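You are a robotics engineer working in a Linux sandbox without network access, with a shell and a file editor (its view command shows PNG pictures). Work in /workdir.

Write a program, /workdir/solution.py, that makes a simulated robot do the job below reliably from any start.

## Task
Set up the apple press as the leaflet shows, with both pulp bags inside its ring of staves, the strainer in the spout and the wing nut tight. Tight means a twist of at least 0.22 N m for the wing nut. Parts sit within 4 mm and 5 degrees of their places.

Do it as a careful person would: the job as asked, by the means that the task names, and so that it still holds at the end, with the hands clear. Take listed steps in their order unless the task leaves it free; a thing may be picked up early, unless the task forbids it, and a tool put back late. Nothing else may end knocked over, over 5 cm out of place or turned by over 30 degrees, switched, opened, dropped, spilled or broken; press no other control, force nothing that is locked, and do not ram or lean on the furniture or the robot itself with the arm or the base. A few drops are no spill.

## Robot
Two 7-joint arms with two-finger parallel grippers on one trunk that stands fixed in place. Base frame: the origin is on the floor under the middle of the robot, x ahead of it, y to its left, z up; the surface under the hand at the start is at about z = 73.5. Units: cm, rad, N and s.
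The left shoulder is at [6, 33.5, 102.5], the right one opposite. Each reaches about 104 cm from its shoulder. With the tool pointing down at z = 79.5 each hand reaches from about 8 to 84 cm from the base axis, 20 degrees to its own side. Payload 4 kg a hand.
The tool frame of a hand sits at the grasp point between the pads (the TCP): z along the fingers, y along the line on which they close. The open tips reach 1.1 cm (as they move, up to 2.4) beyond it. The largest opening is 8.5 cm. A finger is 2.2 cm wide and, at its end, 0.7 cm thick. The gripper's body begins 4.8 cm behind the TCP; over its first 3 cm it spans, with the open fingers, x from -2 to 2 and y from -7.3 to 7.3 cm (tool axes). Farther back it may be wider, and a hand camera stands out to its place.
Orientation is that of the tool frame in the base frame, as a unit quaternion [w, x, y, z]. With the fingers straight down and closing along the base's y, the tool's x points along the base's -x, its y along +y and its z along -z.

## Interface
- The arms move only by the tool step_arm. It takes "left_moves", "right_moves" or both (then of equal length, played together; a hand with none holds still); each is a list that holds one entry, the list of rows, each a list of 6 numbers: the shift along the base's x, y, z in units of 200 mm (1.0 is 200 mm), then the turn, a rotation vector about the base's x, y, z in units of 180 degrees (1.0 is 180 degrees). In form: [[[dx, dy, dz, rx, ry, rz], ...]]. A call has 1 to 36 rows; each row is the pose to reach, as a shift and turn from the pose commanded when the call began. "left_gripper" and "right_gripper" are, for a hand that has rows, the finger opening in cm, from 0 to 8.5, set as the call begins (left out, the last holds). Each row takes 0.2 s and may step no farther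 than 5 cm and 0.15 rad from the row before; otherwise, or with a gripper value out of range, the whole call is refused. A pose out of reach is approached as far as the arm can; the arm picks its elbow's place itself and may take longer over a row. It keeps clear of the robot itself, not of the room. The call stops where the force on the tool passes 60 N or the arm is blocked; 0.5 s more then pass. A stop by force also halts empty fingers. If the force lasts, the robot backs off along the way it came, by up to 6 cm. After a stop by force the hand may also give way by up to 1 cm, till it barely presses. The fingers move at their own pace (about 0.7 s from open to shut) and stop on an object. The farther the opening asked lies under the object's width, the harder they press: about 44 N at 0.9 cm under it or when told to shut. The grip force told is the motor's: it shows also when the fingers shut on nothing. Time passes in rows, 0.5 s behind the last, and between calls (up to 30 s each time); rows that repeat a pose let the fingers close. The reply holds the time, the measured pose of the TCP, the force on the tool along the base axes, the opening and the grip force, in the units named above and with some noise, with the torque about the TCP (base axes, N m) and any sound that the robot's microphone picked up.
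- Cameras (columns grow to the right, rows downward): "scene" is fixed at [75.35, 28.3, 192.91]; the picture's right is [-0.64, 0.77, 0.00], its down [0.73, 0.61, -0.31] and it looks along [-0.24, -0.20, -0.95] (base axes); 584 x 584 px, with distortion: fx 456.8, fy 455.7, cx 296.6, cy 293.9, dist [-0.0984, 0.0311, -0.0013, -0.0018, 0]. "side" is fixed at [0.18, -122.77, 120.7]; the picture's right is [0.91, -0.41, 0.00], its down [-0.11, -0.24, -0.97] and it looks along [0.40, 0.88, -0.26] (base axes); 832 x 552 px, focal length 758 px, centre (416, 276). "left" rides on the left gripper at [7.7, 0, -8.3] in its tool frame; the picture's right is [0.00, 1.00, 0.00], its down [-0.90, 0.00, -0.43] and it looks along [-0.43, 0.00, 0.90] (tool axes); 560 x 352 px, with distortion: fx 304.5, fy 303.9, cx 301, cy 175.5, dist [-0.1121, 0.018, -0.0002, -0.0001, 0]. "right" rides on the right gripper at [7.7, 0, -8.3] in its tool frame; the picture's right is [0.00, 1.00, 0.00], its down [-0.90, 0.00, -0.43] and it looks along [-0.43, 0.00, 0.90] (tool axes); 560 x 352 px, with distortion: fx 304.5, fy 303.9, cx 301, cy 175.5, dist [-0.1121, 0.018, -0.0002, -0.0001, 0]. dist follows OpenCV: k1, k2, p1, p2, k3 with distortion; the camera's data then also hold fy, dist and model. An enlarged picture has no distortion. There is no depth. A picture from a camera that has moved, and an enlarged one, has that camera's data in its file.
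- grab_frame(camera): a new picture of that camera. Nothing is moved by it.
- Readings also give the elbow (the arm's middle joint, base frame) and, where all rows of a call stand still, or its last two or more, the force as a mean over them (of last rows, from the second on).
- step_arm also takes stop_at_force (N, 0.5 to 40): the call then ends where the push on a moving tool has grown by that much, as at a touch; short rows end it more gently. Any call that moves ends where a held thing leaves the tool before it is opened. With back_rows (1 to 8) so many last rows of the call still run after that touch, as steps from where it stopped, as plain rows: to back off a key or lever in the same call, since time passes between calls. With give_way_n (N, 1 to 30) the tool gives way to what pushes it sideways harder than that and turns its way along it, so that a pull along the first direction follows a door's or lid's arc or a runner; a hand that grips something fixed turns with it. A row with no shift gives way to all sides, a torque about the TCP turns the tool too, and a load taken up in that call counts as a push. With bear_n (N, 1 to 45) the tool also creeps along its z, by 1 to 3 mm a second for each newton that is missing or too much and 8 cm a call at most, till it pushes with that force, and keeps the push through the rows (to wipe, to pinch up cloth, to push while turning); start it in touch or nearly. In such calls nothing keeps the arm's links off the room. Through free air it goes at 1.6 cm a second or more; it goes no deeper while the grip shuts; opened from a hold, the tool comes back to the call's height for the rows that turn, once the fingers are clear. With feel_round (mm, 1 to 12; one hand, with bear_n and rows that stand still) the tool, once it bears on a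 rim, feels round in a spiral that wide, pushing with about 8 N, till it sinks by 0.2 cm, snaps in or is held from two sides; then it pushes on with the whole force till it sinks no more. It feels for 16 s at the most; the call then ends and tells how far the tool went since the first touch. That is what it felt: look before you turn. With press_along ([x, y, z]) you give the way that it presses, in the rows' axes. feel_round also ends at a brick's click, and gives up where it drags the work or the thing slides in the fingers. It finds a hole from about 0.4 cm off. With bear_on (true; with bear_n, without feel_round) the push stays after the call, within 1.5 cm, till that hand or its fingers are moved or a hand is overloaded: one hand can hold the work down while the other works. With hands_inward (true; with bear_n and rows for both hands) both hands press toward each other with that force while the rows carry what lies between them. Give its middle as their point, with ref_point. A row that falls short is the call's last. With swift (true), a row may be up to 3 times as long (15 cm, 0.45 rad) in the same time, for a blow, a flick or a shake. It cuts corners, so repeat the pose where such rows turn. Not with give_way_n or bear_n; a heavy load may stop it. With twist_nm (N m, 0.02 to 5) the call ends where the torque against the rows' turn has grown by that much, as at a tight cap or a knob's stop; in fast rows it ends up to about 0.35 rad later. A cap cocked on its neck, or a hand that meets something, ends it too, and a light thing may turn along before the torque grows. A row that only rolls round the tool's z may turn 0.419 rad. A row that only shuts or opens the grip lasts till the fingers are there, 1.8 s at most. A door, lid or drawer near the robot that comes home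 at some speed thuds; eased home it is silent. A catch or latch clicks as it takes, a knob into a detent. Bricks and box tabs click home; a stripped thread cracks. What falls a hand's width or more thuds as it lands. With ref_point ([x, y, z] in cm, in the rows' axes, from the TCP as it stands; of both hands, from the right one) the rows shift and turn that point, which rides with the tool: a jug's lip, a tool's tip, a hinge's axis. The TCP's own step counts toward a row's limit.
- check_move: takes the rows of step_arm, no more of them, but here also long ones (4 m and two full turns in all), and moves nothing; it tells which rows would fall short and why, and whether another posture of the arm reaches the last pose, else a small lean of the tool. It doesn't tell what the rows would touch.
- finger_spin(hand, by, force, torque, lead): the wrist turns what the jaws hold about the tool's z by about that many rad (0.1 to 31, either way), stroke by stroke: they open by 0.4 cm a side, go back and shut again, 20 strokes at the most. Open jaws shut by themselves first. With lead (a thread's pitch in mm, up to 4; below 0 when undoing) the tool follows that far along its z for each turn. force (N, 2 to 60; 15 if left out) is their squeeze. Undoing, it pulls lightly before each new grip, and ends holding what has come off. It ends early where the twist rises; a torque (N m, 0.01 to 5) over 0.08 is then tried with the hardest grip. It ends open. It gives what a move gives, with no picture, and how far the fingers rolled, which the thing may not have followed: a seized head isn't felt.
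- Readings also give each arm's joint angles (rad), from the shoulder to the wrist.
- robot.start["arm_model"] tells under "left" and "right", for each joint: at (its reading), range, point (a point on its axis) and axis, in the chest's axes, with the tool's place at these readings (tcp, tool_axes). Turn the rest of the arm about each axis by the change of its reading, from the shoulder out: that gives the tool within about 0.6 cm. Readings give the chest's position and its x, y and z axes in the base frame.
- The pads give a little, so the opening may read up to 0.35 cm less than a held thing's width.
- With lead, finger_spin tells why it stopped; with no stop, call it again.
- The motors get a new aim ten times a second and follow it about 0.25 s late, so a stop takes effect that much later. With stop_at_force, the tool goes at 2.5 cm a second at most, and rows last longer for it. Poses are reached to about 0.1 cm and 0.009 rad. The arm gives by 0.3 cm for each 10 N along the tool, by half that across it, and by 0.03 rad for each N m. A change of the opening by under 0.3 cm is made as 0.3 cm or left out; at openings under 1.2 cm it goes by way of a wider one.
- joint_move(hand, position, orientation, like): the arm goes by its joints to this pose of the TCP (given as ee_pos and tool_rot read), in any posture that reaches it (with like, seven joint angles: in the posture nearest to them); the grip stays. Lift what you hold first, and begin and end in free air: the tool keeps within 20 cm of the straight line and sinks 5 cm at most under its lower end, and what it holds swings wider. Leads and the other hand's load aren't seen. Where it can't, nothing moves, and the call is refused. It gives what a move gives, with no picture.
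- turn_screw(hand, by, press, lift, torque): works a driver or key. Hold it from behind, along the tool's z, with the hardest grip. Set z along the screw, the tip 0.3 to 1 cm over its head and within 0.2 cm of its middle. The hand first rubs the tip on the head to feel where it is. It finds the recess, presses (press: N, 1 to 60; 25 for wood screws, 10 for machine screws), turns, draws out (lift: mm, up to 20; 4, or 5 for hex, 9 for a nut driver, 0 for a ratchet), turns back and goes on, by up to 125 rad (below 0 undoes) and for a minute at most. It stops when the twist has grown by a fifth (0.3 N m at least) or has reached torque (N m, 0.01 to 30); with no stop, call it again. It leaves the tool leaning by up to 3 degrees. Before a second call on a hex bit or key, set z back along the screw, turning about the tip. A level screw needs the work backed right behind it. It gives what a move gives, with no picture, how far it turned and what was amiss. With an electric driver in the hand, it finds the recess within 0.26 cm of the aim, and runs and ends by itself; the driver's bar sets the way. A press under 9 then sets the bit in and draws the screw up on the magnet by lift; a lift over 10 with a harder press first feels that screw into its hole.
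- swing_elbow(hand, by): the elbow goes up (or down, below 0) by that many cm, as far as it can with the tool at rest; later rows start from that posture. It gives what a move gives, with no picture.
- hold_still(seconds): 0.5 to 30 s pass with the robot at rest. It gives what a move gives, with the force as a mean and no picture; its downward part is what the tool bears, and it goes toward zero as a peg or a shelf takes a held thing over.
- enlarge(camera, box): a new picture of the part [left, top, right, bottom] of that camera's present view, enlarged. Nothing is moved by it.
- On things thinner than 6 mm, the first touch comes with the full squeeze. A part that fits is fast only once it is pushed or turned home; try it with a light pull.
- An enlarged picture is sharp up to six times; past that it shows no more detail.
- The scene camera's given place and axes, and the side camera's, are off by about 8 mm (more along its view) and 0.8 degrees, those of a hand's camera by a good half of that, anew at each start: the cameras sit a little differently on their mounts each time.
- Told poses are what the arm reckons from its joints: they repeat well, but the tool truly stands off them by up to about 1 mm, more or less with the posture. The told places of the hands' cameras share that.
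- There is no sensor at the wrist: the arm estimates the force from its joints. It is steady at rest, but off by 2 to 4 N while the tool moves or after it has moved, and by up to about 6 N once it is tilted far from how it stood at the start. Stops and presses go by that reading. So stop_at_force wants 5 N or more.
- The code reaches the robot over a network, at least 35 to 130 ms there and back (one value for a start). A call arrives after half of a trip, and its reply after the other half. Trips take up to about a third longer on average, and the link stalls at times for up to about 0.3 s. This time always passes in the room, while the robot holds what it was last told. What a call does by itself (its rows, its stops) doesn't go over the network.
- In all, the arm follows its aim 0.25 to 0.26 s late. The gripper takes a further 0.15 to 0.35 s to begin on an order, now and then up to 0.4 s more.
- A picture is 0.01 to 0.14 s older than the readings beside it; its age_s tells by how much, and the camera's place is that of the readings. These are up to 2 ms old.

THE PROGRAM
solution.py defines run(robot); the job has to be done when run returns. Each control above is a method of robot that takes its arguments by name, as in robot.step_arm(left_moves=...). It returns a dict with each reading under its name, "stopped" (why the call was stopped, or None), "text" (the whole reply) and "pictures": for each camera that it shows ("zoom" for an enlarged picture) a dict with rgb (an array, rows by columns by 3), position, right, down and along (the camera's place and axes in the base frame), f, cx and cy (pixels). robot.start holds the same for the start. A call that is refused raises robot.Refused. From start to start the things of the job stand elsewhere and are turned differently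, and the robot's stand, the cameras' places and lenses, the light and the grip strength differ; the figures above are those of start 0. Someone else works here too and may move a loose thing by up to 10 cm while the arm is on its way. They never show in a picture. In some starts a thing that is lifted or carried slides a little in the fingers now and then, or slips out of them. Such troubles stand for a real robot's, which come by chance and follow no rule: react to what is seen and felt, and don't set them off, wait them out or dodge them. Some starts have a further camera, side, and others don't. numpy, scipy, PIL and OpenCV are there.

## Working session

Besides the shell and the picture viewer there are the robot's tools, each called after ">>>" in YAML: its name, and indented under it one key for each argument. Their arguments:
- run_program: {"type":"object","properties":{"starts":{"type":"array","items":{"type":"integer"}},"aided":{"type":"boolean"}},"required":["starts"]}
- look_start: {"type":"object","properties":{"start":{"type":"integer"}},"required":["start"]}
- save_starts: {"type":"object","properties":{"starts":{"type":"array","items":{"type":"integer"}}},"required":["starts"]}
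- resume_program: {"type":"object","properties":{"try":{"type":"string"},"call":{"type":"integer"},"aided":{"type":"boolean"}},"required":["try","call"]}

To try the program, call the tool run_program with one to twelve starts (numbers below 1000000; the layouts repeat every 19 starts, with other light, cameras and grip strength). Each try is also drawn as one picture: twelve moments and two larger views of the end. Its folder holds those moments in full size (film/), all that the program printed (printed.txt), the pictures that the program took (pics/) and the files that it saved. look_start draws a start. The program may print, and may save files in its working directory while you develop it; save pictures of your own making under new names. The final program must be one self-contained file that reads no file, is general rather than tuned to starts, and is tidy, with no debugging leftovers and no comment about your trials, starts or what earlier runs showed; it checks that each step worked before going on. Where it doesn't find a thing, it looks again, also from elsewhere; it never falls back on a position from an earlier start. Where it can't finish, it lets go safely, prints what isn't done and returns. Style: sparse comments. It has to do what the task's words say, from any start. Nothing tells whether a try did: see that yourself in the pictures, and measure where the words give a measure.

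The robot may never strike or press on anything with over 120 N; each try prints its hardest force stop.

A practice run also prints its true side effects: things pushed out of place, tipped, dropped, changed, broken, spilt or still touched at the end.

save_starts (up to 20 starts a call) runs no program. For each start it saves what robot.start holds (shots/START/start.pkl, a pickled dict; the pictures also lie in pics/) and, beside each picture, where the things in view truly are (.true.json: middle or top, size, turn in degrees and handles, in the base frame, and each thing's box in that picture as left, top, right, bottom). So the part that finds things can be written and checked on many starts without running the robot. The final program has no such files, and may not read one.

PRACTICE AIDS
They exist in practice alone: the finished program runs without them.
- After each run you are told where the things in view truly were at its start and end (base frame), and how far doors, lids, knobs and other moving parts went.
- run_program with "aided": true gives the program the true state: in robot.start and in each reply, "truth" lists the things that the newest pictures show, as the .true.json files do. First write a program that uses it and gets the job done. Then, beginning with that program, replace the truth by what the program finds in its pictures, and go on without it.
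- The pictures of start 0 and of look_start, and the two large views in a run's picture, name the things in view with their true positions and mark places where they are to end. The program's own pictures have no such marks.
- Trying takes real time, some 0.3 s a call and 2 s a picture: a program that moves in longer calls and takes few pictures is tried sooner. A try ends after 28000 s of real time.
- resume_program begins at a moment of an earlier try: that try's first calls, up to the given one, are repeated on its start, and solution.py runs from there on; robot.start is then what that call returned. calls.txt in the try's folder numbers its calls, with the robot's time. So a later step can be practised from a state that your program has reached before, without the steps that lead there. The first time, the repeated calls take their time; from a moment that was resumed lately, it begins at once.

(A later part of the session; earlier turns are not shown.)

```bash
cd /workdir; cat src/35_hunt.py src/50_scene.py
```

```text
# ---------------------------------------------------------------- finding a part that has fallen

@functools.lru_cache(None)
def wires_of(shape):
    """Points on a shape's sharp edges, from its middle: place, direction and the two faces' normals."""
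    out = [np.c_[shape.creases[:, :6], np.tile(UP, (len(shape.creases), 2))]]
    for solid in shape.solids:
        hull = ConvexHull(solid)
        N = hull.equations[:, :3]
        for i, j in itertools.product(range(len(N)), range(3)):
            k = hull.neighbors[i, j]
            if k > i and N[i] @ N[k] < 0.85:
                a, b = solid[np.delete(hull.simplices[i], j)]
                n = int(norm(b - a) / 0.1) + 1
                P = a + np.outer((np.arange(n) + 0.5) / n, b - a)
                out.append(np.c_[P, np.tile(np.r_[unit(b - a), N[i], N[k]], (n, 1))])
    return np.vstack(out) - np.r_[shape.middle, np.zeros(9)]


class Field:
    """The distance from the known things, on a grid over a part of the table."""
    STEP = 0.25

    def __init__(self, centre, half, things):
        self.origin = np.r_[centre[:2] - half, TABLE + 0.1]
        self.d = np.ones((int(2 * half / self.STEP),) * 2 + (84,), np.float32)
        for thing in things:
            corners, vague = apply(thing.T, thing.shape.cloud), 1.0 * (thing.shape in (LEAFLET, JUG))
            low, high = self.index(corners.min(0) - 2), self.index(corners.max(0) + 2) + 1
            part = self.d[tuple(map(slice, low, high))]
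            layer = np.indices((1,) + part.shape[1:])[:, 0].transpose(1, 2, 0) + low
            for i in range(len(part)):
                d = thing.shape.distance(apply(inv(thing.T), self.origin + self.STEP * (layer + [i, 0, 0])))
                part[i] = np.minimum(part[i], np.maximum(d - vague, -0.1) if vague else d)

    def index(self, P):
        return np.clip(np.rint((P - self.origin) / self.STEP).astype(int), 0, np.array(self.d.shape) - 1)

    def at(self, P):
        return self.d[tuple(np.moveaxis(self.index(P), -1, 0))]


def edge_points(views, field, count=1500):
    """Points in free space at which the pictures agree on an edge, and the edges' directions."""
    P = field.origin + field.STEP * np.argwhere(field.d > 0.2)
    strong = [(np.linalg.norm(v.grain(1), axis=2) > 0.2) & (v.blocked == 0) for v in views]
    P = P[sum(v.look_up(s, P).astype(int) for v, s in zip(views, strong)) >= min(3, len(views))]
    scatter = 0
    for v in views:
        g = v.look_up(v.grain(1), P)
        a = 0.5 * np.arctan2(g[:, 1], g[:, 0])
        n = np.cross(np.c_[np.cos(a), np.sin(a)] @ v.R[:, :2].T, P - v.C)
        n *= np.sqrt(np.linalg.norm(g, axis=1) / (n * n).sum(1))[:, None]
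        scatter = scatter + n[:, :, None] * n[:, None]
    D = np.linalg.eigh(scatter)[1][:, :, 0]
    merit = sum(np.minimum(0.5, v.backing(v.grain(1), P + t * D, v.headings(P, P + 0.01 * D)))
                for v in views for t in (-0.6, -0.3, 0, 0.3, 0.6))
    best = spread(P, merit, 1.5, 6)[:count]
    return P[best], D[best]


def spread(P, merit, size, each):
    """The indices of the best points, with only so many in each cube of a size."""
    taken, chosen = collections.Counter(), []
    for i in np.argsort(-merit)[:20000]:
        cube = tuple(P[i] // size)
        taken[cube] += 1
        if taken[cube] <= each:
            chosen.append(i)
    return np.array(chosen, int)


def random_frames(D, rng):
    """Rotations whose x lies along D."""
    Y = np.cross(D, rng.normal(size=D.shape))
    Y /= np.linalg.norm(Y, axis=1)[:, None]
    return np.stack([D, Y, np.cross(D, Y)], axis=2)


def wire_scores(views, field, wires, blur, p, R):
    """How well the pictures back the wires at each pose; a part neither floats nor lies in other things."""
    scores = []
    for i in range(0, len(p), 2000):
        P, D, A, B = [wires[:, k:k + 3] @ R[i:i + 2000].transpose(0, 2, 1) for k in (0, 3, 6, 9)]
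        P = P + p[i:i + 2000, None]
        room, height = field.at(P), P[..., 2] - TABLE
        total = -8 * (np.maximum(0, -0.15 - room) + np.maximum(0, -0.1 - height))
        for v in views:
            facing = np.maximum(((v.C - P) * A).sum(2), ((v.C - P) * B).sum(2)) > 0
            total = total + facing * ((room > 0.1) * v.backing(v.grain(blur), P, v.headings(P, P + 0.01 * D)) - 0.03)
        scores.append(total.mean(1) - 0.2 * np.clip(np.minimum(room, height).min(1) - 0.3, 0, 1))
    return np.concatenate(scores)


def hunt(views, shape, centre, half, things, count=6, tries=120000):
    """Likely poses of a part that may lie any way round: its edges are laid on those seen, then refined."""
    rng, field, W = np.random.default_rng(0), Field(centre, half, things), wires_of(shape)
    seeds, ways = edge_points(views, field)
    if not len(seeds):
        return []
    i, j = rng.integers(len(seeds), size=tries), rng.integers(len(W), size=tries)
    R = random_frames(ways[i] * rng.choice([-1, 1], (tries, 1)), rng) @ random_frames(W[j, 3:6], rng).transpose(0, 2, 1)
    p = seeds[i] - (R @ W[j, :3, None])[..., 0]
    for blur, keep, each, points in ((2.5, 500, 12, 40), (2.5, 160, 6, 90), (1.8, 70, 4, 150), (1.2, 30, 3, 200)):
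        score = functools.partial(wire_scores, views, field, W[rng.permutation(len(W))[:points]], blur)
        s = score(p, R)
        best = spread(p, s, 2.0, each)[:keep]
        p, R, s = p[best], R[best], s[best]
        for _ in range(40):
            step = 0.12 * blur * rng.random((len(p), 1))
            turn = step * rng.normal(size=p.shape) * rng.choice([0.3, 1, 3], step.shape) / shape.radius
            q, S = p + step * rng.normal(size=p.shape), Rotation.from_rotvec(turn).as_matrix() @ R
            t = score(q, S)
            p[t > s], R[t > s], s = q[t > s], S[t > s], np.maximum(s, t)
    return [shape.head_up(pose(p[k] - R[k] @ shape.middle, R[k])) for k in spread(p, s, 0.7, 1)[:count]]


def brass_poses(views, centre, half, things):
    """A level pose for the washer where the pictures show most brass, if they show any."""
    field = Field(centre, half, things)
    P = field.origin + field.STEP * np.argwhere(field.d > 0.1)
    maps = [cv2.GaussianBlur(v.colour("brass") * (v.blocked == 0), (0, 0), 0.9 * v.f / norm(centre - v.C)) for v in views]
    brass = sum(v.look_up(image, P) for v, image in zip(views, maps)) / len(views)
    T = pose(P[brass.argmax()])
    poses = [shifted(T, shift) for shift in lattice(*[np.arange(-1.4, 1.5, 0.2)] * 3)]
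    return [poses[best_of(views, WASHER, T, poses, (), 0.2)]] if brass.max() > 0.1 else []


def fit_freely(views, shape, T, things):
    """The better of two fits, with its evidence: in all six ways, and flat on the table."""
    T = fit(views, shape, T, things, SPANS, FREE)
    axis = max(np.vstack([T[:3, :3].T, -T[:3, :3].T]), key=lambda a: a[2])
    level = turned(T, unit(np.cross(axis, UP) + 1e-9) * np.arccos(min(axis[2], 1)), apply(T, shape.middle))
    level = fit(views, shape, raised(level, -shape.foot(level)), things)
    fits = [(evidence(views, shape, P, things) + bonus, P) for P, bonus in ((shape.head_up(T), 0), (shape.head_up(level), 0.03))]
    return max(fits, key=lambda f: f[0])


# ---------------------------------------------------------------- finding the parts

TABLE_WINDOW = (52, 12), (32, 66)
BACK_WINDOW = (85, 15), (25, 60)
SURE, CERTAIN = 0.45, 0.75
MOST_SWEEPS = 3


def misfit(T, site):
    """How far a part at T is from its home in a site, where 1 is too far; only the bags and the hoop have play there."""
    shape = site.place.shape
    shift = apply(T, shape.middle) - apply(site.T, shape.middle)
    angle = tilt_of(T) if shape is NUT or not shape.period else min(norm(difference(T, P)[1]) for P in shape.likes(site.T))
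    distance, degrees = (0.4, 5) if shape in (BAG, HOOP) else (0.55, 9)
    return max(norm(shift[:2]) / distance, angle / rad(degrees), shift[2] / 0.35, -shift[2] / 1.5)


class Scene(Bench):
    def __init__(self, robot):
        super().__init__(robot)
        self.pan, self.outline, self.dead_ends, self.sweeps = None, None, [], 0

    def add(self, shape, T):
        thing = Thing(shape, T)
        self.things.append(thing)
        if shape in (RACK, TRAY):
            self.things += [Thing(place.shape, place.local, thing, place) for place in PLACES[shape]]
        return thing

    def every(self, shape):
        return [t for t in self.things if t.shape is shape]

    def inside(self, holder):
        return [t for t in self.things if t.holder is holder]

    def sites(self, shape, *kinds):
        """The empty places for a shape in holders of these kinds."""
        return [Site(holder.T @ place.local, holder, place) for kind in kinds for holder in self.every(kind)
                for place in PLACES[kind] if place.shape is shape and not any(t.place is place for t in self.inside(holder))]

    def survey(self, shift):
        """Pictures of the whole table from above, with the arms that took them."""
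        rows, views = [(41, 15), (52, 4), (66, -9)], []
        for arm, y, stops in ((self.right, -26, rows), (self.left, 16, rows), (self.left, 52, rows[::-1])):
            for x, back in stops:
                R = hand_rot(PI + rad(2 * shift), CAMERA_PITCH - rad(back))
                self.travel(arm, pose(np.array([x - abs(shift) / 2, y + shift, 120]) - R @ pos(MOUNT), R), WIDE)
                views.append((arm, arm.view()))
        return views

    def calibrate(self, arm):
        """Finds how the camera sits on the hand from several views of the pan."""
        options, chosen, views = list(self.viewpoints(arm, pos(self.pan.T) + SOCKET_TOP * UP, 38, (15, 25, 35))), [], []
        if not options:
            return False
        for _ in range(5):
            chosen.append(max(options, key=lambda o: min([norm(difference(o[1], T)[1]) for T in chosen] + [2]) - 0.2 * o[0])[1])
        for T in sorted(chosen, key=lambda T: arm.solve(T)[0][6]):
            self.travel(arm, T)
            views.append(arm.view(apply(self.pan.T, PAN.creases[:, :3])))
        T, arm.cam_error = rough_calibration(views, self.pan.T)
        for view in views:
            view.correct(arm.cam_error)
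        T = fit(views, PAN, T, spans=(0.5, 0.4, 0.3, 0.3, 0.2, 0.2, 0.15, 0.1, 0.08, 0.08), arm=arm)
        self.pan.move(blend(self.pan.T, T, 0.5) if any(a.calibrated for a in self.arms) else T)
        arm.calibrated = evidence(views, PAN, T, ()) > CERTAIN and evidence(views, SPOUT, T, ()) > SURE
        return arm.calibrated

    def find_pan(self):
        """Finds the pan and calibrates both cameras on it; returns pictures of the whole table."""
        for shift in (0, 7, -7):
            self.things, self.lost = [], []
            for arm in self.arms:
                arm.cam_error, arm.calibrated = np.eye(4), False
            survey = self.survey(shift)
            for _, T in search([view for _, view in survey], PAN, *TABLE_WINDOW)[:1]:
                self.pan = self.add(PAN, T)
                if all(self.calibrate(arm) for arm in self.arms):
                    for arm, view in survey:
                        view.correct(arm.cam_error)
                    return [view for _, view in survey]
        raise Hopeless("the pan is not to be found")

    def take_stock(self):
        views, missing = self.find_pan(), []
        for shape in (LEAFLET, JUG, RACK, RACK, PLATE, TRAY, NUT, BAG, BAG, HOOP, BLOCK):
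            fixture = shape in (LEAFLET, JUG)
            found = search(views, shape, *(BACK_WINDOW if fixture else TABLE_WINDOW), self.things)
            found = [(score, T) for score, T in found if score > (0.45 if shape is JUG else 0.3)]
            if found:
                self.add(shape, found[0][1] if fixture else best_backed(views, shape, found, self.things))
            elif not fixture:
                missing.append(shape)
        for thing in sorted(self.inside(None), key=lambda t: -t.middle[1]):
            if thing.shape not in (PAN, LEAFLET, JUG) and not self.inspect(thing):
                self.lost.append(thing)
        self.outline = cv2.convexHull(np.array([t.T[:2, 3] for t in self.others()], np.float32))
        self.lost += [self.add(shape, self.pan.T) for shape in missing]

    def confirm(self, thing, view, spans=SPANS, need=SURE):
        """Fits a thing to a picture; keeps the result if the picture bears it out."""
        others = self.others(thing) + [arm.body for arm in self.arms if arm.held is thing]
        if thing.place and thing.shape is STRAINER:
            T = fit([view], STRAINER, best_shift([view], STRAINER, thing.T, others, 0.6, 0.05), others, SPANS[3:], ON_TABLE[:2])
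        else:
            T = fit([view], thing.shape, thing.T, others, spans)
        support = view.support(thing.shape, T, others)
        if support < 0.8 and thing.shape not in PLACES:
            tilted = fit_leaning([view], thing.shape, thing.T if thing.place else T, others)
            support, T = max((support, T), (view.support(thing.shape, tilted, others) - 0.15, tilted), key=lambda f: f[0])
        if support > need:
            thing.move(T)
        return support > need

    def inspect(self, thing):
        """A close look from above; of a rack or tray also which way round it stands."""
        contents = self.inside(thing) if thing is not self.pan else []
        view = self.overlook(thing.middle).view(np.vstack([t.surround(1.5) for t in [thing] + contents]))
        if thing.shape is HOOP:
            thing.move(hoop_pose([view], thing.T, self.others(thing)))
        if not self.confirm(thing, view, (0.7, 0.5) + SPANS):
            return False
        if contents:
            def backing(T):
                return sum(view.support(t.shape, fit([view], t.shape, T @ t.local)) for t in contents)
            thing.move(max(thing.shape.likes(thing.T), key=backing))
        return True

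    def examine(self, thing):
        """Close pictures from several sides tell how a part lies and whether it sits in a place; returns the evidence."""
        shape, others = thing.shape, self.others(thing)
        views = self.look_round(thing.middle, 32, thing.surround(1.5))
        starts = [thing.T, thing.T @ shape.flip] + hunt(views, shape, thing.middle, shape.radius + 2, others, 3)
        sure, T = max((fit_freely(views, shape, T, others) for T in starts), key=lambda f: f[0])
        thing.put(holes_down(views, T, others) if shape is STRAINER else T)
        for site in self.sites(shape, *PLACES):
            if sure > SURE and misfit(thing.T, site) < 1:
                thing.put(thing.T, site.holder, site.place)
        return sure

    def guesses(self, thing, point):
        """Poses near a point at which the pictures suggest the thing, the likeliest first."""
        views, shape, others = self.look_round(point, 38), thing.shape, self.others(thing, *self.inside(thing))
        poses = [T for score, T in search(views, shape, point, 22, others) if score > 0.3] if shape.posture else []
        if shape in PLACES:
            return poses
        seated = [fit_leaning(views, shape, site.T, others) for site in self.sites(shape, *PLACES) if norm(pos(site.T) - point) < 25]
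        found = [(evidence(views, shape, T, others) + 0.08, T) for T in seated]
        if shape is WASHER:
            found += [(1, T) for T in brass_poses(views, point, 22, others)]
            poses = [best_shift(views, shape, raised(plate.T, 1.4), (), 4.2, 0.14) for plate in self.every(PLATE)]
        for T in poses + hunt(views, shape, point, 22, others):
            found.append(fit_freely(views, shape, hoop_pose(views, T, others) if shape is HOOP else T, others))
        for T in hunt([view.without(others) for view in views], shape, point, 22, others, 2):
            sure, T = fit_freely(views, shape, T, others)
            found.append((sure + 0.2, T))
        found = [(sure, T, apply(T, shape.middle)) for sure, T in sorted(found, key=lambda f: -f[0]) if sure > 0.25]
        return [T for k, (_, T, middle) in enumerate(found) if all(norm(middle - f[2]) > 1.5 for f in found[:k])][:4]

    def locate(self, thing):
        """Looks for a thing round its last place, then all over the table."""
        holder = thing.holder
        if holder and not self.inspect(holder):
            self.locate(holder)
        thing.put(thing.T)
        last, best = thing.middle[:2], (SURE, None)
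        for x, y in [last, *sorted(grid((54, 17), (14, 56), 28), key=lambda xy: norm(xy - last))]:
            with contextlib.suppress(Trouble):
                for T in self.guesses(thing, np.array([x, y, TABLE + 3])):
                    thing.put(T)
                    sure = self.inspect(thing) if thing.shape in PLACES else self.examine(thing)
                    if not thing.place and any(norm(thing.middle - spot) < 2 for spot in self.dead_ends):
                        continue
                    if sure > CERTAIN:
                        return
                    best = max(best, (sure, (thing.T, thing.holder, thing.place)), key=lambda b: b[0])
        self.sweeps += 1
        if not best[1] or self.sweeps > MOST_SWEEPS:
            raise Hopeless("the %s is not to be found within reach" % thing.shape.name)
        thing.put(*best[1])

    def inland(self, point):
        """How far a point lies inside the outline of the things as they first stood, and so on the table."""
        return cv2.pointPolygonTest(self.outline, floats(point[:2]), True)

    def free_spots(self, thing):
        """Points on the table with room for a part."""
        points = np.array([(*xy, TABLE) for xy in grid(*TABLE_WINDOW, 2.0) if self.inland(xy) > 2])
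        room = np.min([t.shape.distance(apply(inv(t.T), points + z * UP)) for t in self.others(thing) for z in (1, 5)], axis=0)
        room -= thing.shape.radius
        merit = np.minimum(room, 12) - 0.15 * abs(np.array([self.strain(p) for p in points]) - 52)
        spots = []
        for i in np.argsort(-merit):
            if room[i] > 1.5 and all(norm(points[i] - spot) > 14 for spot in spots):
                spots.append(points[i])
        return spots[:4]

    def strain(self, point):
        return min(norm((point - arm.shoulder)[:2]) for arm in self.arms)
```

```bash
cd /workdir; ./build.sh && echo built; cat src/45_grasps.py src/40_motion.py
```

```text
built


# ---------------------------------------------------------------- grasps

HOVER = 5.0
Grasp = collections.namedtuple("Grasp", "tool width before after cost")
# A part rests at T; the hand has it slack higher. It clears the site along pull and then up by rise, the open hand along way.
Site = collections.namedtuple("Site", "T holder place cost slack rise pull way", defaults=(None, ANYWHERE, 0, 0, HOVER, 0 * UP, UP))
Plan = collections.namedtuple("Plan", "cost arm thing grasp start goal onward", defaults=(None,))


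def grasps(point, yaw, pad, openings, pitches, cost=0.0, frame=np.eye(4)):
    """Tool poses in a part's frame with the point pad behind the tips; openings: on the part, before and after."""
    rotations = [hand_rot(yaw, pitch) for pitch in rad(pitches)]
    return [Grasp(frame @ pose(point - R[:, 2] * (reach(openings[0]) - pad), R), *openings, cost) for R in rotations]


def by_faces(point, pad, openings, cost, pitches=np.arange(-180, 180, 22.5)):
    """Grasps that close along a part's z, from all round."""
    return [g for way in (1, -1) for g in grasps((0, 0, 0), 0, pad, openings, way * np.r_[pitches], cost, pose(point, rot_v((way * PI / 2, 0, 0))))]


def slanted(height, yaw, depth, openings, pitches, cost):
    """Grasps for a lying part: the fingers' lower corners reach depth beyond its axis."""
    out = []
    for pitch, way in itertools.product(pitches, (1, -1)):
        point = rot_z(yaw) @ [way * (1.1 * np.cos(rad(pitch)) - depth), 0, height]
        out += grasps(point, yaw, 0, openings, [way * pitch], cost)
    return out


LEANS = np.array([0, -10, 10, -20, 20, -30, 30, -40, 40, 50])
SLANTS = np.array([40, 50, 60, 75, 90])
ALL_ROUND = np.arange(-180, 180, 22.5)
GRASPS = {
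    STRAINER: grasps((0, 0, 3.2), PI / 2, 0.6, (2.6, 3.8, 3.3), LEANS) + grasps((0, 0, 3.2), 0, 0.6, (0.3, 1.8, 1.5), LEANS, 1)
    + [g for height, cost in ((2.6, 1), (1.1, 2)) for yaw, openings in ((PI / 2, (2.6, 4.0, 3.3)), (0, (0.3, 1.8, 1.5)))
       for g in slanted(height, yaw, 0.17, openings, SLANTS, cost)],
    STAVE: grasps((0, 0, 10.2), 0, 0.85, (1.2, 2.6, 1.9), LEANS) + grasps((0, 0, 10.2), PI / 2, 0.85, (2.2, 3.4, 2.9), LEANS, 1.5)
    + [g for height, pitches, cost in ((8.8, SLANTS, 1), (7.0, (50, 70, 90), 2), (5.5, (70, 90), 2.5))
       for yaw, openings in ((PI / 2, (2.2, 3.6, 2.9)), (0, (1.2, 2.6, 1.9))) for g in slanted(height, yaw, 0.5, openings, pitches, cost)],
    BAG: [g for side, way, (off, before, cost) in itertools.product((1, -1), (1, -1), ((1.9, 5.6, 0), (2.3, 5.6, 0.4), (2.2, 4.3, 2)))
          for g in grasps((0, side * off, 5.0), way * PI / 2, 0.85, (3.9, before, 4.25), side * way * np.array([12, 20, 28, 36]), cost)]
    + grasps((0, 0, 4.8), PI / 2, 0.85, (4.05, 5.6, 4.7), LEANS[:7], 1) + grasps((0, 0, 4.8), -PI / 2, 0.85, (4.05, 5.6, 4.7), LEANS[:7], 1)
    + [g for y, cost in ((2.2, 1), (-2.2, 1), (0, 1.5)) for g in by_faces((-0.3, y, 3), 0.9, (6.0, 7.4, 6.8), cost)],
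    HOOP: [g for (yaw, cost), x, frame in itertools.product(((PI, 0), (0, 2)), (8.35, 8.6), (np.eye(4), HOOP.flip)) for g in
           grasps((x, 0, 1.0), yaw, 0.6, (1.4, 3.0, 2.4), LEANS, cost + 2 * (x - 8.35), frame)],
    PLATE: grasps((0, 0, 2.7), 0, 0.7, (3.2, 4.6, 3.9), LEANS) + by_faces((0, 3.9, 0.7), 0.9, (1.4, 2.8, 2.4), 2),
    BLOCK: grasps((0, 0, 2.5), 0, 1.0, (4.8, 6.4, 5.6), np.r_[LEANS, -50, 60, 70]) + by_faces((0, 0, 1.8), 0.6, (3.6, 5.0, 4.4), 1, [0]),
    WASHER: [g for tips, cost in ((-0.35, 0), (0, 1), (0.12, 3)) for g in grasps((0, 0, tips), 0, 0, (3.2, 4.4, 4.0), LEANS[:7], cost)],
    NUT: grasps((0, 0, 2.1), PI / 2, 0.7, (8.0, WIDE, WIDE), (60, 70, 50, 30, 10, 0))
    + grasps((0, 0, 2.1), PI / 2, 0.7, (8.0, WIDE, WIDE), (80, 90, 110, -10, -30, -50, -60, -70, -90, -110), 1.5)
    + grasps((0, 0, 1.7), PI / 2, 0.7, (8.0, WIDE, WIDE), (135, 160, 180, -160, -135), 1.5)
    + grasps((0, 0, 1.3), 0, 0.7, (2.78, 4.2, 3.5), LEANS, 1) + grasps((2.9, 0, 2.1), 0, 0.7, (0.7, 2.2, 1.8), ALL_ROUND, 2)
    + grasps((3.3, 0, 2.6), 0, 0.45, (0.7, 1.6, 1.5), LEANS, 3.5)
    + by_faces((0, 0, 1.07), 0.7, (2.13, 3.4, 2.9), 1, (0, 12, -12)),
}


def ways_off(tool):
    """The ways by which an open hand may come and go: up along the fingers' faces, or backward."""
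    closing, ahead = tool[:3, 1], tool[:3, 2]
    return [unit(UP - closing[2] * closing), -ahead] if abs(closing[2]) < 0.7 else [unit(-ahead * [1, 1, 0])]


def hand_room(grasp, gap, site, things):
    """The clearance, up to 0.8, of a hand that opens so wide at a site, and its best way off."""
    tool = raised(site.T, site.slack) @ grasp.tool

    def least_along(opening, shifts, least):
        for shift in shifts:
            if least > 0:
                T = shifted(tool, shift) @ flat(z=reach(grasp.width) - reach(opening))
                least = clearance(hand_shape(opening), T, things, least)
        return least

    over_table = apply(tool @ flat(z=reach(grasp.width) - reach(gap)), hand_shape(gap).cloud)[:, 2].min() - TABLE
    room = least_along(gap, [0 * UP], min(0.8, over_table + 0.15))
    room = least_along(grasp.width, [site.pull + h * UP for h in (0.5, 2, 4, 7)], room)
    return max(((least_along(gap, np.outer((1.5, 3, HOVER, 8), way), room) - 0.03 * k, way)
                for k, way in enumerate(ways_off(tool))), key=lambda o: o[0])


def shaft(shape, T, things):
    """How far a part has to rise from this pose to be clear of the other things."""
    return next((h + 1 for h in range(26, 5, -1) if clearance(shape, raised(T, h), things, 1.2) < 1.2), 6)


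def starts_of(thing, pan):
    """The thing's site, in each of its like poses; from under the pan it is drawn out sideways."""
    pull = 0 * UP
    while thing.middle[2] < TABLE + 4 and any(clearance(thing.shape, shifted(thing.T, pull + h * UP), [pan], 0.5) < 0.3
                                              for h in range(2, 8)):
        pull += unit((thing.middle - pos(pan.T)) * [1, 1, 0])
    rise = shaft(thing.shape, thing.T, [pan]) if thing.holder is pan else HOVER
    return [Site(T, thing.holder, thing.place or ANYWHERE, rise=rise, pull=pull) for T in thing.shape.likes(thing.T)]


def goals_of(shape, sites, things):
    """Every way to set a part at one of these sites."""
    goals = []
    for site in sites:
        if site.holder:
            site = site._replace(rise=shaft(shape, site.T, things))
        poses = [site.T @ spin for spin in spins(0)] if site.place.landmark is SPINDLE else shape.likes(site.T)
        goals += [site._replace(T=T, slack=slack, cost=site.cost + 3 * k) for k, slack in enumerate(site.place.slack) for T in poses]
    return goals


def best_site(arm, grasp, gap, sites, things, bound):
    """The site at which a hand works most easily with this grasp, and the cost; None if that is over bound."""
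    options = []
    for site in sites:
        tool = raised(site.T, site.slack) @ grasp.tool
        lean = PI - tilt_of(tool)
        cost = site.cost + lean * (lean + 0.3)
        if lean < rad(95) and cost < bound:
            options.append((cost, arm.solve(tool)[1], tool, site))
    best = bound, None
    for cost, strain, tool, site in sorted(options, key=lambda o: o[0] + o[1]):
        if cost + strain >= best[0]:
            break
        cost += max(strain, arm.solve(shifted(tool, site.pull + site.rise * UP))[1])
        if cost < best[0]:
            room, way = hand_room(grasp, gap, site, things)
            if room > 0.08 and cost + 4 * (0.8 - room) ** 2 < best[0]:
                best = cost + 4 * (0.8 - room) ** 2, site._replace(way=way)
    return best


def plan_move(holds, thing, starts, goals, things):
    """The cheapest way to bring a part to one of the goals, or None; holds lists (arm, grasp, cost)."""
    best, alone = Plan(16.0, *[None] * 5), [Thing(thing.shape, np.eye(4))]
    for arm, grasp, cost in holds:
        if cost < best.cost and clearance(hand_shape(grasp.before), grasp.tool, alone, 1) > 0.04:
            taking, start = best_site(arm, grasp, grasp.before, starts, things, best.cost - cost)
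            if start:
                setting, goal = best_site(arm, grasp, grasp.after, goals, things, best.cost - cost - taking)
                if goal:
                    best = Plan(cost + taking + setting, arm, thing, grasp, start, goal)
    return best if best.arm else None


# ---------------------------------------------------------------- free paths and viewpoints

CLUTTER = Shape("whatever may have been moved", [box(90, 120, 0, 3.0, 60)])
CLUTTER.cloud = CLUTTER.cloud[:0]


class Bench:
    """The two arms among the things on the table."""

    def __init__(self, robot):
        self.left, self.right = self.arms = Arm(robot, "left"), Arm(robot, "right")
        self.things, self.lost, self.parked = [], [], set()

    def others(self, *apart):
        return [t for t in self.things if t not in apart and t not in self.lost]

    def partner(self, arm):
        return self.left if arm is self.right else self.right

    def room(self, arm, gap, T, enough):
        """The clearance of a hand, with what it holds, at a pose."""
        things = self.others(arm.held) + [Thing(CLUTTER, flat(z=TABLE)), self.partner(arm).body]
        least = clearance(hand_shape(round(gap, 1)), T, things, enough)
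        return clearance(arm.held.shape, T @ arm.held.local, things, least) if arm.held else least

    def ascent(self, arm, T, gap):
        """Poses up from T as far as the arm gets, leaning toward its shoulder or away where it needs that."""
        poses, axis, lean = [T], unit(np.cross(UP, arm.shoulder - pos(T))), 0
        limit = max(1.2, min(arm.solve(T)[1], 3) + 0.3)
        for height in np.arange(2.5, 127 - T[2, 3], 2.5):
            for lean in lean + np.array([0, 3, -3, 6, -6, 10, -10, 15, -15]):
                P = turned(raised(T, height), rad(lean) * axis, pos(T) + height * UP)
                if arm.solve(P)[1] < limit and (lean == 0 or self.room(arm, gap, P, 0.2) >= 0.2):
                    poses.append(P)
                    break
            else:
                break
        return poses

    def route(self, arm, goal, gap):
        """The lowest way up, across by the joints and down that keeps clear of everything."""
        ends, best = (self.ascent(arm, arm.aim, arm.gap), self.ascent(arm, goal, gap)), (0, None)
        for level in np.arange(min(arm.T[2, 3], goal[2, 3], 120) + 1.2, 128, 2.5):
            up, down = [[T for T in poses if T[2, 3] < level] or poses[:1] for poses in ends]
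            q0, q1 = arm.solve(up[-1])[0] if len(up) > 1 else arm.q, arm.solve(down[-1])[0]
            least = 3.5
            for T in arm.arc(up[-1], q0, down[-1], q1) if q1 is not None else ():
                least = self.room(arm, gap, T, least)
                if least <= best[0]:
                    break
            if least > best[0] and q1 is not None:
                best = least, (up, down[::-1], q1)
            if best[0] >= 3.5:
                break
        if best[0] <= max(0, 0.9 * min(self.room(arm, gap, T, 1) for T in (arm.T, goal))):
            raise Trouble("no free way for the %s arm" % arm.side)
        return best[1]

    def travel(self, arm, goal, gap=None, alone=True):
        """Takes a hand to a pose, with the other arm out of the way; gap is the opening to arrive with."""
        if alone:
            self.park(self.partner(arm))
        self.parked.discard(arm)
        up, down, q = self.route(arm, goal, gap or arm.gap)
        while len(up) > 1:
            arm.move(*up[1:])
            arm.expect(up[-1])
            up, down, q = self.route(arm, goal, gap or arm.gap)
        arm.jaws(gap or arm.gap)
        arm.swing(down[0], q)
        if len(down) > 1:
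            arm.move(*down[1:])
            arm.expect(goal)

    def park(self, arm):
        if arm not in self.parked:
            self.travel(arm, pose((30, 54 * arm.sign, 110), hand_rot(PI)), alone=False)
            self.parked.add(arm)

    def viewpoints(self, arm, point, distance, tilts=(0, 12, 24, 36), sides=(0,)):
        """Poses from which the hand's camera faces a point, as (cost, pose), cheapest first.

        The camera is tilted toward the shoulder, or so many degrees to a side of it."""
        axis, found = unit(np.cross(UP, arm.shoulder - point)), []
        for tilt, side, yaw in itertools.product(rad(tilts), rad(sides), rad(np.arange(0, 360, 20))):
            R = rot_v(tilt * rot_z(side) @ axis) @ hand_rot(yaw, CAMERA_PITCH) @ MOUNT[:3, :3]
            T = pose(point - distance * R[:, 2], R) @ inv(MOUNT)
            q, cost = arm.solve(T)
            if cost < 1.5:
                found.append((cost + 2 * tilt - abs(side) + 0.1 * abs(q[4:] - arm.q[4:]).sum(), T))
        return (f for f in sorted(found, key=lambda f: f[0]) if self.room(arm, WIDE, f[1], 3.5) >= 3.5)

    def overlook(self, point, distance=34):
        """Brings a camera above a point and returns its arm."""
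        options = [(cost + 0.3 * (arm in self.parked), T, arm) for arm in self.arms
                   for cost, T in itertools.islice(self.viewpoints(arm, point, distance), 1)]
        if not options:
            raise Trouble("no camera gets a view of the place")
        _, T, arm = min(options, key=lambda o: o[0])
        self.travel(arm, T, WIDE)
        return arm

    def look_round(self, point, distance, points=None):
        """Pictures of a place from above and from three sides."""
        arm = self.overlook(point, distance)
        views = [arm.view(points)]
        for sides in ((110, 85, 60), (0,), (-110, -85, -60)):
            for _, T in itertools.islice(self.viewpoints(arm, point, distance, (27, 37), sides), 1):
                self.travel(arm, T)
                views.append(arm.view(points))
        return views
```

>>> run_program:
  starts: [150]

```text
start 150: the program ran to its end; ended at 1366 s after 598 calls; force stops 0; side effects: none; picture: runs/044_start150/film.png
truly, at the start (base frame, cm): apple press pan middle [60.6, 16.2, 83.4], turned 89.0 degrees; beech stave middle [54.4, 40.6, 79.6], turned -7.0 degrees; beech stave middle [59.8, 39.9, 79.6], turned -7.0 degrees; beech stave middle [65.2, 39.2, 79.6], turned -7.0 degrees; beech stave middle [53.8, 35.4, 79.6], turned -7.0 degrees; beech stave middle [59.2, 34.8, 79.6], turned -7.0 degrees; beech stave middle [64.5, 34.1, 79.6], turned -7.0 degrees; beech stave middle [52.1, -6.0, 79.6], turned 15.0 degrees; beech stave middle [57.3, -4.6, 79.6], turned 15.0 degrees; beech stave middle [62.5, -3.2, 79.6], turned 15.0 degrees; beech stave middle [53.5, -11.0, 79.6], turned 15.0 degrees; beech stave middle [58.7, -9.6, 79.6], turned 15.0 degrees; beech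 stave middle [63.9, -8.2, 79.6], turned 15.0 degrees; apple pulp bag middle [49.7, 49.3, 76.5], turned 107.0 degrees; apple pulp bag middle [45.9, 63.4, 76.5], turned 63.0 degrees; spout strainer middle [42.5, 32.1, 75.8], turned -93.0 degrees
truly, at the end (base frame, cm): apple press pan middle [60.6, 16.2, 83.4], turned 89.0 degrees; beech stave middle [63.8, 20.4, 84.0], turned -47.0 degrees; beech stave middle [65.3, 17.7, 84.0], turned -76.0 degrees; beech stave middle [65.2, 14.6, 84.0], turned -107.0 degrees; beech stave middle [57.8, 10.5, 84.0], turned -16.0 degrees; beech stave middle [60.8, 10.5, 84.0], turned 14.0 degrees; beech stave middle [63.6, 12.0, 84.0], turned -137.0 degrees; beech stave middle [55.3, 20.6, 84.0], turned 44.0 degrees; beech stave middle [58.1, 22.1, 84.0], turned -166.0 degrees; beech stave middle [61.1, 22.0, 84.0], turned 163.0 degrees; beech stave middle [53.7, 17.9, 84.0], turned -107.0 degrees; beech stave middle [53.6, 14.8, 84.0], turned -77.0 degrees; beech stave middle [55.1, 12.1, 84.0], turned -46.0 degrees; apple pulp bag middle [59.4, 19.3, 81.5], turned 91.0 degrees; apple pulp bag middle [59.4, 13.5, 81.5], turned -91.0 degrees; spout strainer middle [71.4, 16.0, 80.4], turned -91.0 degrees
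The press is set up and its wing nut is tight.
```

```bash
cd /workdir; cat w/multi.py; echo ----; cat w/lib.py; echo ----; cat w/p2.py; echo ---; cat w/blobs.py w/e15.py; ls runs/043_start140
```

```text
import sys
from lib import *
ims=[]
for a in sys.argv[1:]:
    d,idx=a.split(':'); o=pickle.load(open(glob.glob('/workdir/runs/%s*/out.pkl'%d)[0] if '_' in d else d,'rb'))
    for i in map(int,idx.split(',')):
        p=o['pics'][i]; v=mkview(p,margin=p['margin']); im=v.rgb[:,:,::-1].copy()
        for k,f in enumerate([f for f in o['fits'] if i in f['pics']][-3:]):
            for u in f['uv'][f['pics'].index(i)]: cv2.circle(im,(int(u[0]*16),int(u[1]*16)),12,[(0,255,0),(255,255,0),(255,0,255)][k],-1,cv2.LINE_AA,4)
        cv2.putText(im,'%s %d c%d'%(d,i,p['call']),(3,14),0,.5,(0,255,255),1); ims.append(im)
sheet(ims,3 if len(ims)!=4 else 2)
----
import glob,pickle,time
for _f in sorted(glob.glob('/workdir/src/*.py')): exec(compile(open(_f).read(),_f,'exec'))
np.set_printoptions(precision=3,suppress=True,linewidth=170)
def mkview(p,err=np.eye(4),gap=8.5,margin=.6): return View(p if p['rgb'].ndim==3 else dict(p,rgb=cv2.imdecode(p['rgb'],1)),p['tp'],p.get('gap',gap),p.get('err',err),margin)
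def draw(v,items,k=1,im=None):
    if im is None:
        im=v.rgb[:,:,::-1].copy(); im[v.blocked>0]=im[v.blocked>0]*.6+np.array([80,0,0])
        im=cv2.resize(im,None,fx=k,fy=k,interpolation=cv2.INTER_CUBIC)
    for sh,T in items:
        P=v.edges(sh,T)[:,:3] if (sh.solids or len(sh.creases)) else apply(T,sh.cloud)
        for p in (v.project(P)+.5)*k-.5: cv2.circle(im,(int(p[0]*16),int(p[1]*16)),14,(0,255,0),-1,cv2.LINE_AA,4)
    return im
def sheet(ims,n,out='/workdir/w/a.png'):
    h=max(i.shape[0] for i in ims); w=max(i.shape[1] for i in ims)
    T=np.zeros((h*((len(ims)+n-1)//n),w*n,3),np.uint8)
    for k,i in enumerate(ims): T[k//n*h:k//n*h+i.shape[0],k%n*w:k%n*w+i.shape[1]]=i
    cv2.imwrite(out,T)
def fmt(T): return '(%.2f %.2f %.2f %.1f)'%(*pos(T),np.degrees(yaw_of(T)))
import os
if os.path.exists('/workdir/w/a.png'): os.remove('/workdir/w/a.png')
def load(d):
    o=pickle.load(open('/workdir/runs/%s/out.pkl'%d,'rb')); o['V']=lambda i:mkview(o['pics'][i],margin=o['pics'][i]['margin'])
    for f in o['fits']: f['th']=[Thing(globals()[n],T) for n,T in f['things'] if n in globals()]; f['sh']=globals()[f['shape']]
    return o
----
from lib import *
import sys
exec(open('/workdir/w/dbg.py').read().replace("open('log.txt','w')","open('/tmp/log.txt','w')"))
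def job_from(run,markname='stock'):
    o=pickle.load(open(glob.glob('/workdir/runs/%s/out.pkl'%run)[0],'rb')); n,st=o['extra']['marks'][markname]
    class R:
        start=pickle.load(open('/workdir/shots/0/start.pkl','rb')); Refused=KeyError
    R.start['arm_model']=st['model']
    j=Job(R)
    if 'lost' in st: load_state(j,st); return j
    for nm,loc,h in st['things']:
        if h is None: j.add(globals()[nm],loc)
    j.pan=j.things[0]; j.outline=cv2.convexHull(np.array([t.T[:2, 3] for t in j.others()], np.float32))
    return j
def lean(T): return 180-np.degrees(tilt_of(T))
def step(j,shape,quiet=False):
    t=time.time(); p=j.plan_next(shape,j.sites(shape,PAN)); t1=time.time(); a=p.arm
    a.gap=p.grasp.width; a.T=a.aim=shifted(p.start.T@p.grasp.tool,p.start.pull+5*UP); a.q=a.solve(a.T)[0]; a.held=p.thing; p.thing.holder=a; p.thing.place=None; p.thing.local=inv(p.grasp.tool)
    try: up,down,q=j.route(a,raised(p.goal.T,p.goal.rise+p.goal.slack)@p.grasp.tool,a.gap); lev=up[-1][2,3]
    except Trouble: lev=-1
    a.let_go().put(p.goal.T,p.goal.holder,p.goal.holder and p.goal.place)
    txt='%s %s c%.1f w%.1f lean %.0f>%.0f %s%s%s lev %.0f %.1fs'%(shape.name[:5],a.side[0],p.cost,p.grasp.width,lean(p.start.T@p.grasp.tool),lean(p.goal.T@p.grasp.tool),where(p.goal),' slack' if p.goal.slack else '',' pull' if p.start.pull.any() else '',lev,t1-t)
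    return p,txt
if __name__=='__main__':
  for r in sys.argv[1:]:
    j=job_from(r)
    for shape in ORDER:
        for _ in j.sites(shape,PAN): builtins.print(step(j,shape)[1])
---
import sys,pickle,base64,glob
out={}
for a in sys.argv[1:]:
    r,m,n=a.split(':'); o=pickle.load(open('/workdir/runs/%s/out.pkl'%r,'rb')); c,st=o['extra']['marks'][m]
    t=float([l for l in open('/workdir/runs/%s/calls.txt'%r) if l.split()[0]==str(c)][0].split()[1])
    out[t]=(base64.b64encode(pickle.dumps((c,st))).decode(),int(n)); print(r,c,t,len([1 for x in st['things'] if x[2]==0]),file=sys.stderr)
print('BLOBS=%r'%out)
def run(robot):
    blob,n=BLOBS[min(BLOBS,key=lambda t:abs(t-robot.start['time_s']))]
    guarded(lambda: finish(restore(robot,blob)))
calls.txt
film
film.png
log.txt
out.pkl
pics
printed.txt
side_end.png
solution.py
```

```bash
cd /workdir; python - <<'E'
import cv2,numpy as np
ims=[]
for s in (140,141,143,146,148,149,131,135):
    im=cv2.imread(f'runs/043_start{s}/side_end.png'); im=cv2.resize(im,(400,400)); cv2.putText(im,str(s),(5,25),0,.8,(0,0,255),2); ims.append(im)
cv2.imwrite('w/b.png',np.vstack([np.hstack(ims[:4]),np.hstack(ims[4:])]))
E
```

```text
(no output)
```

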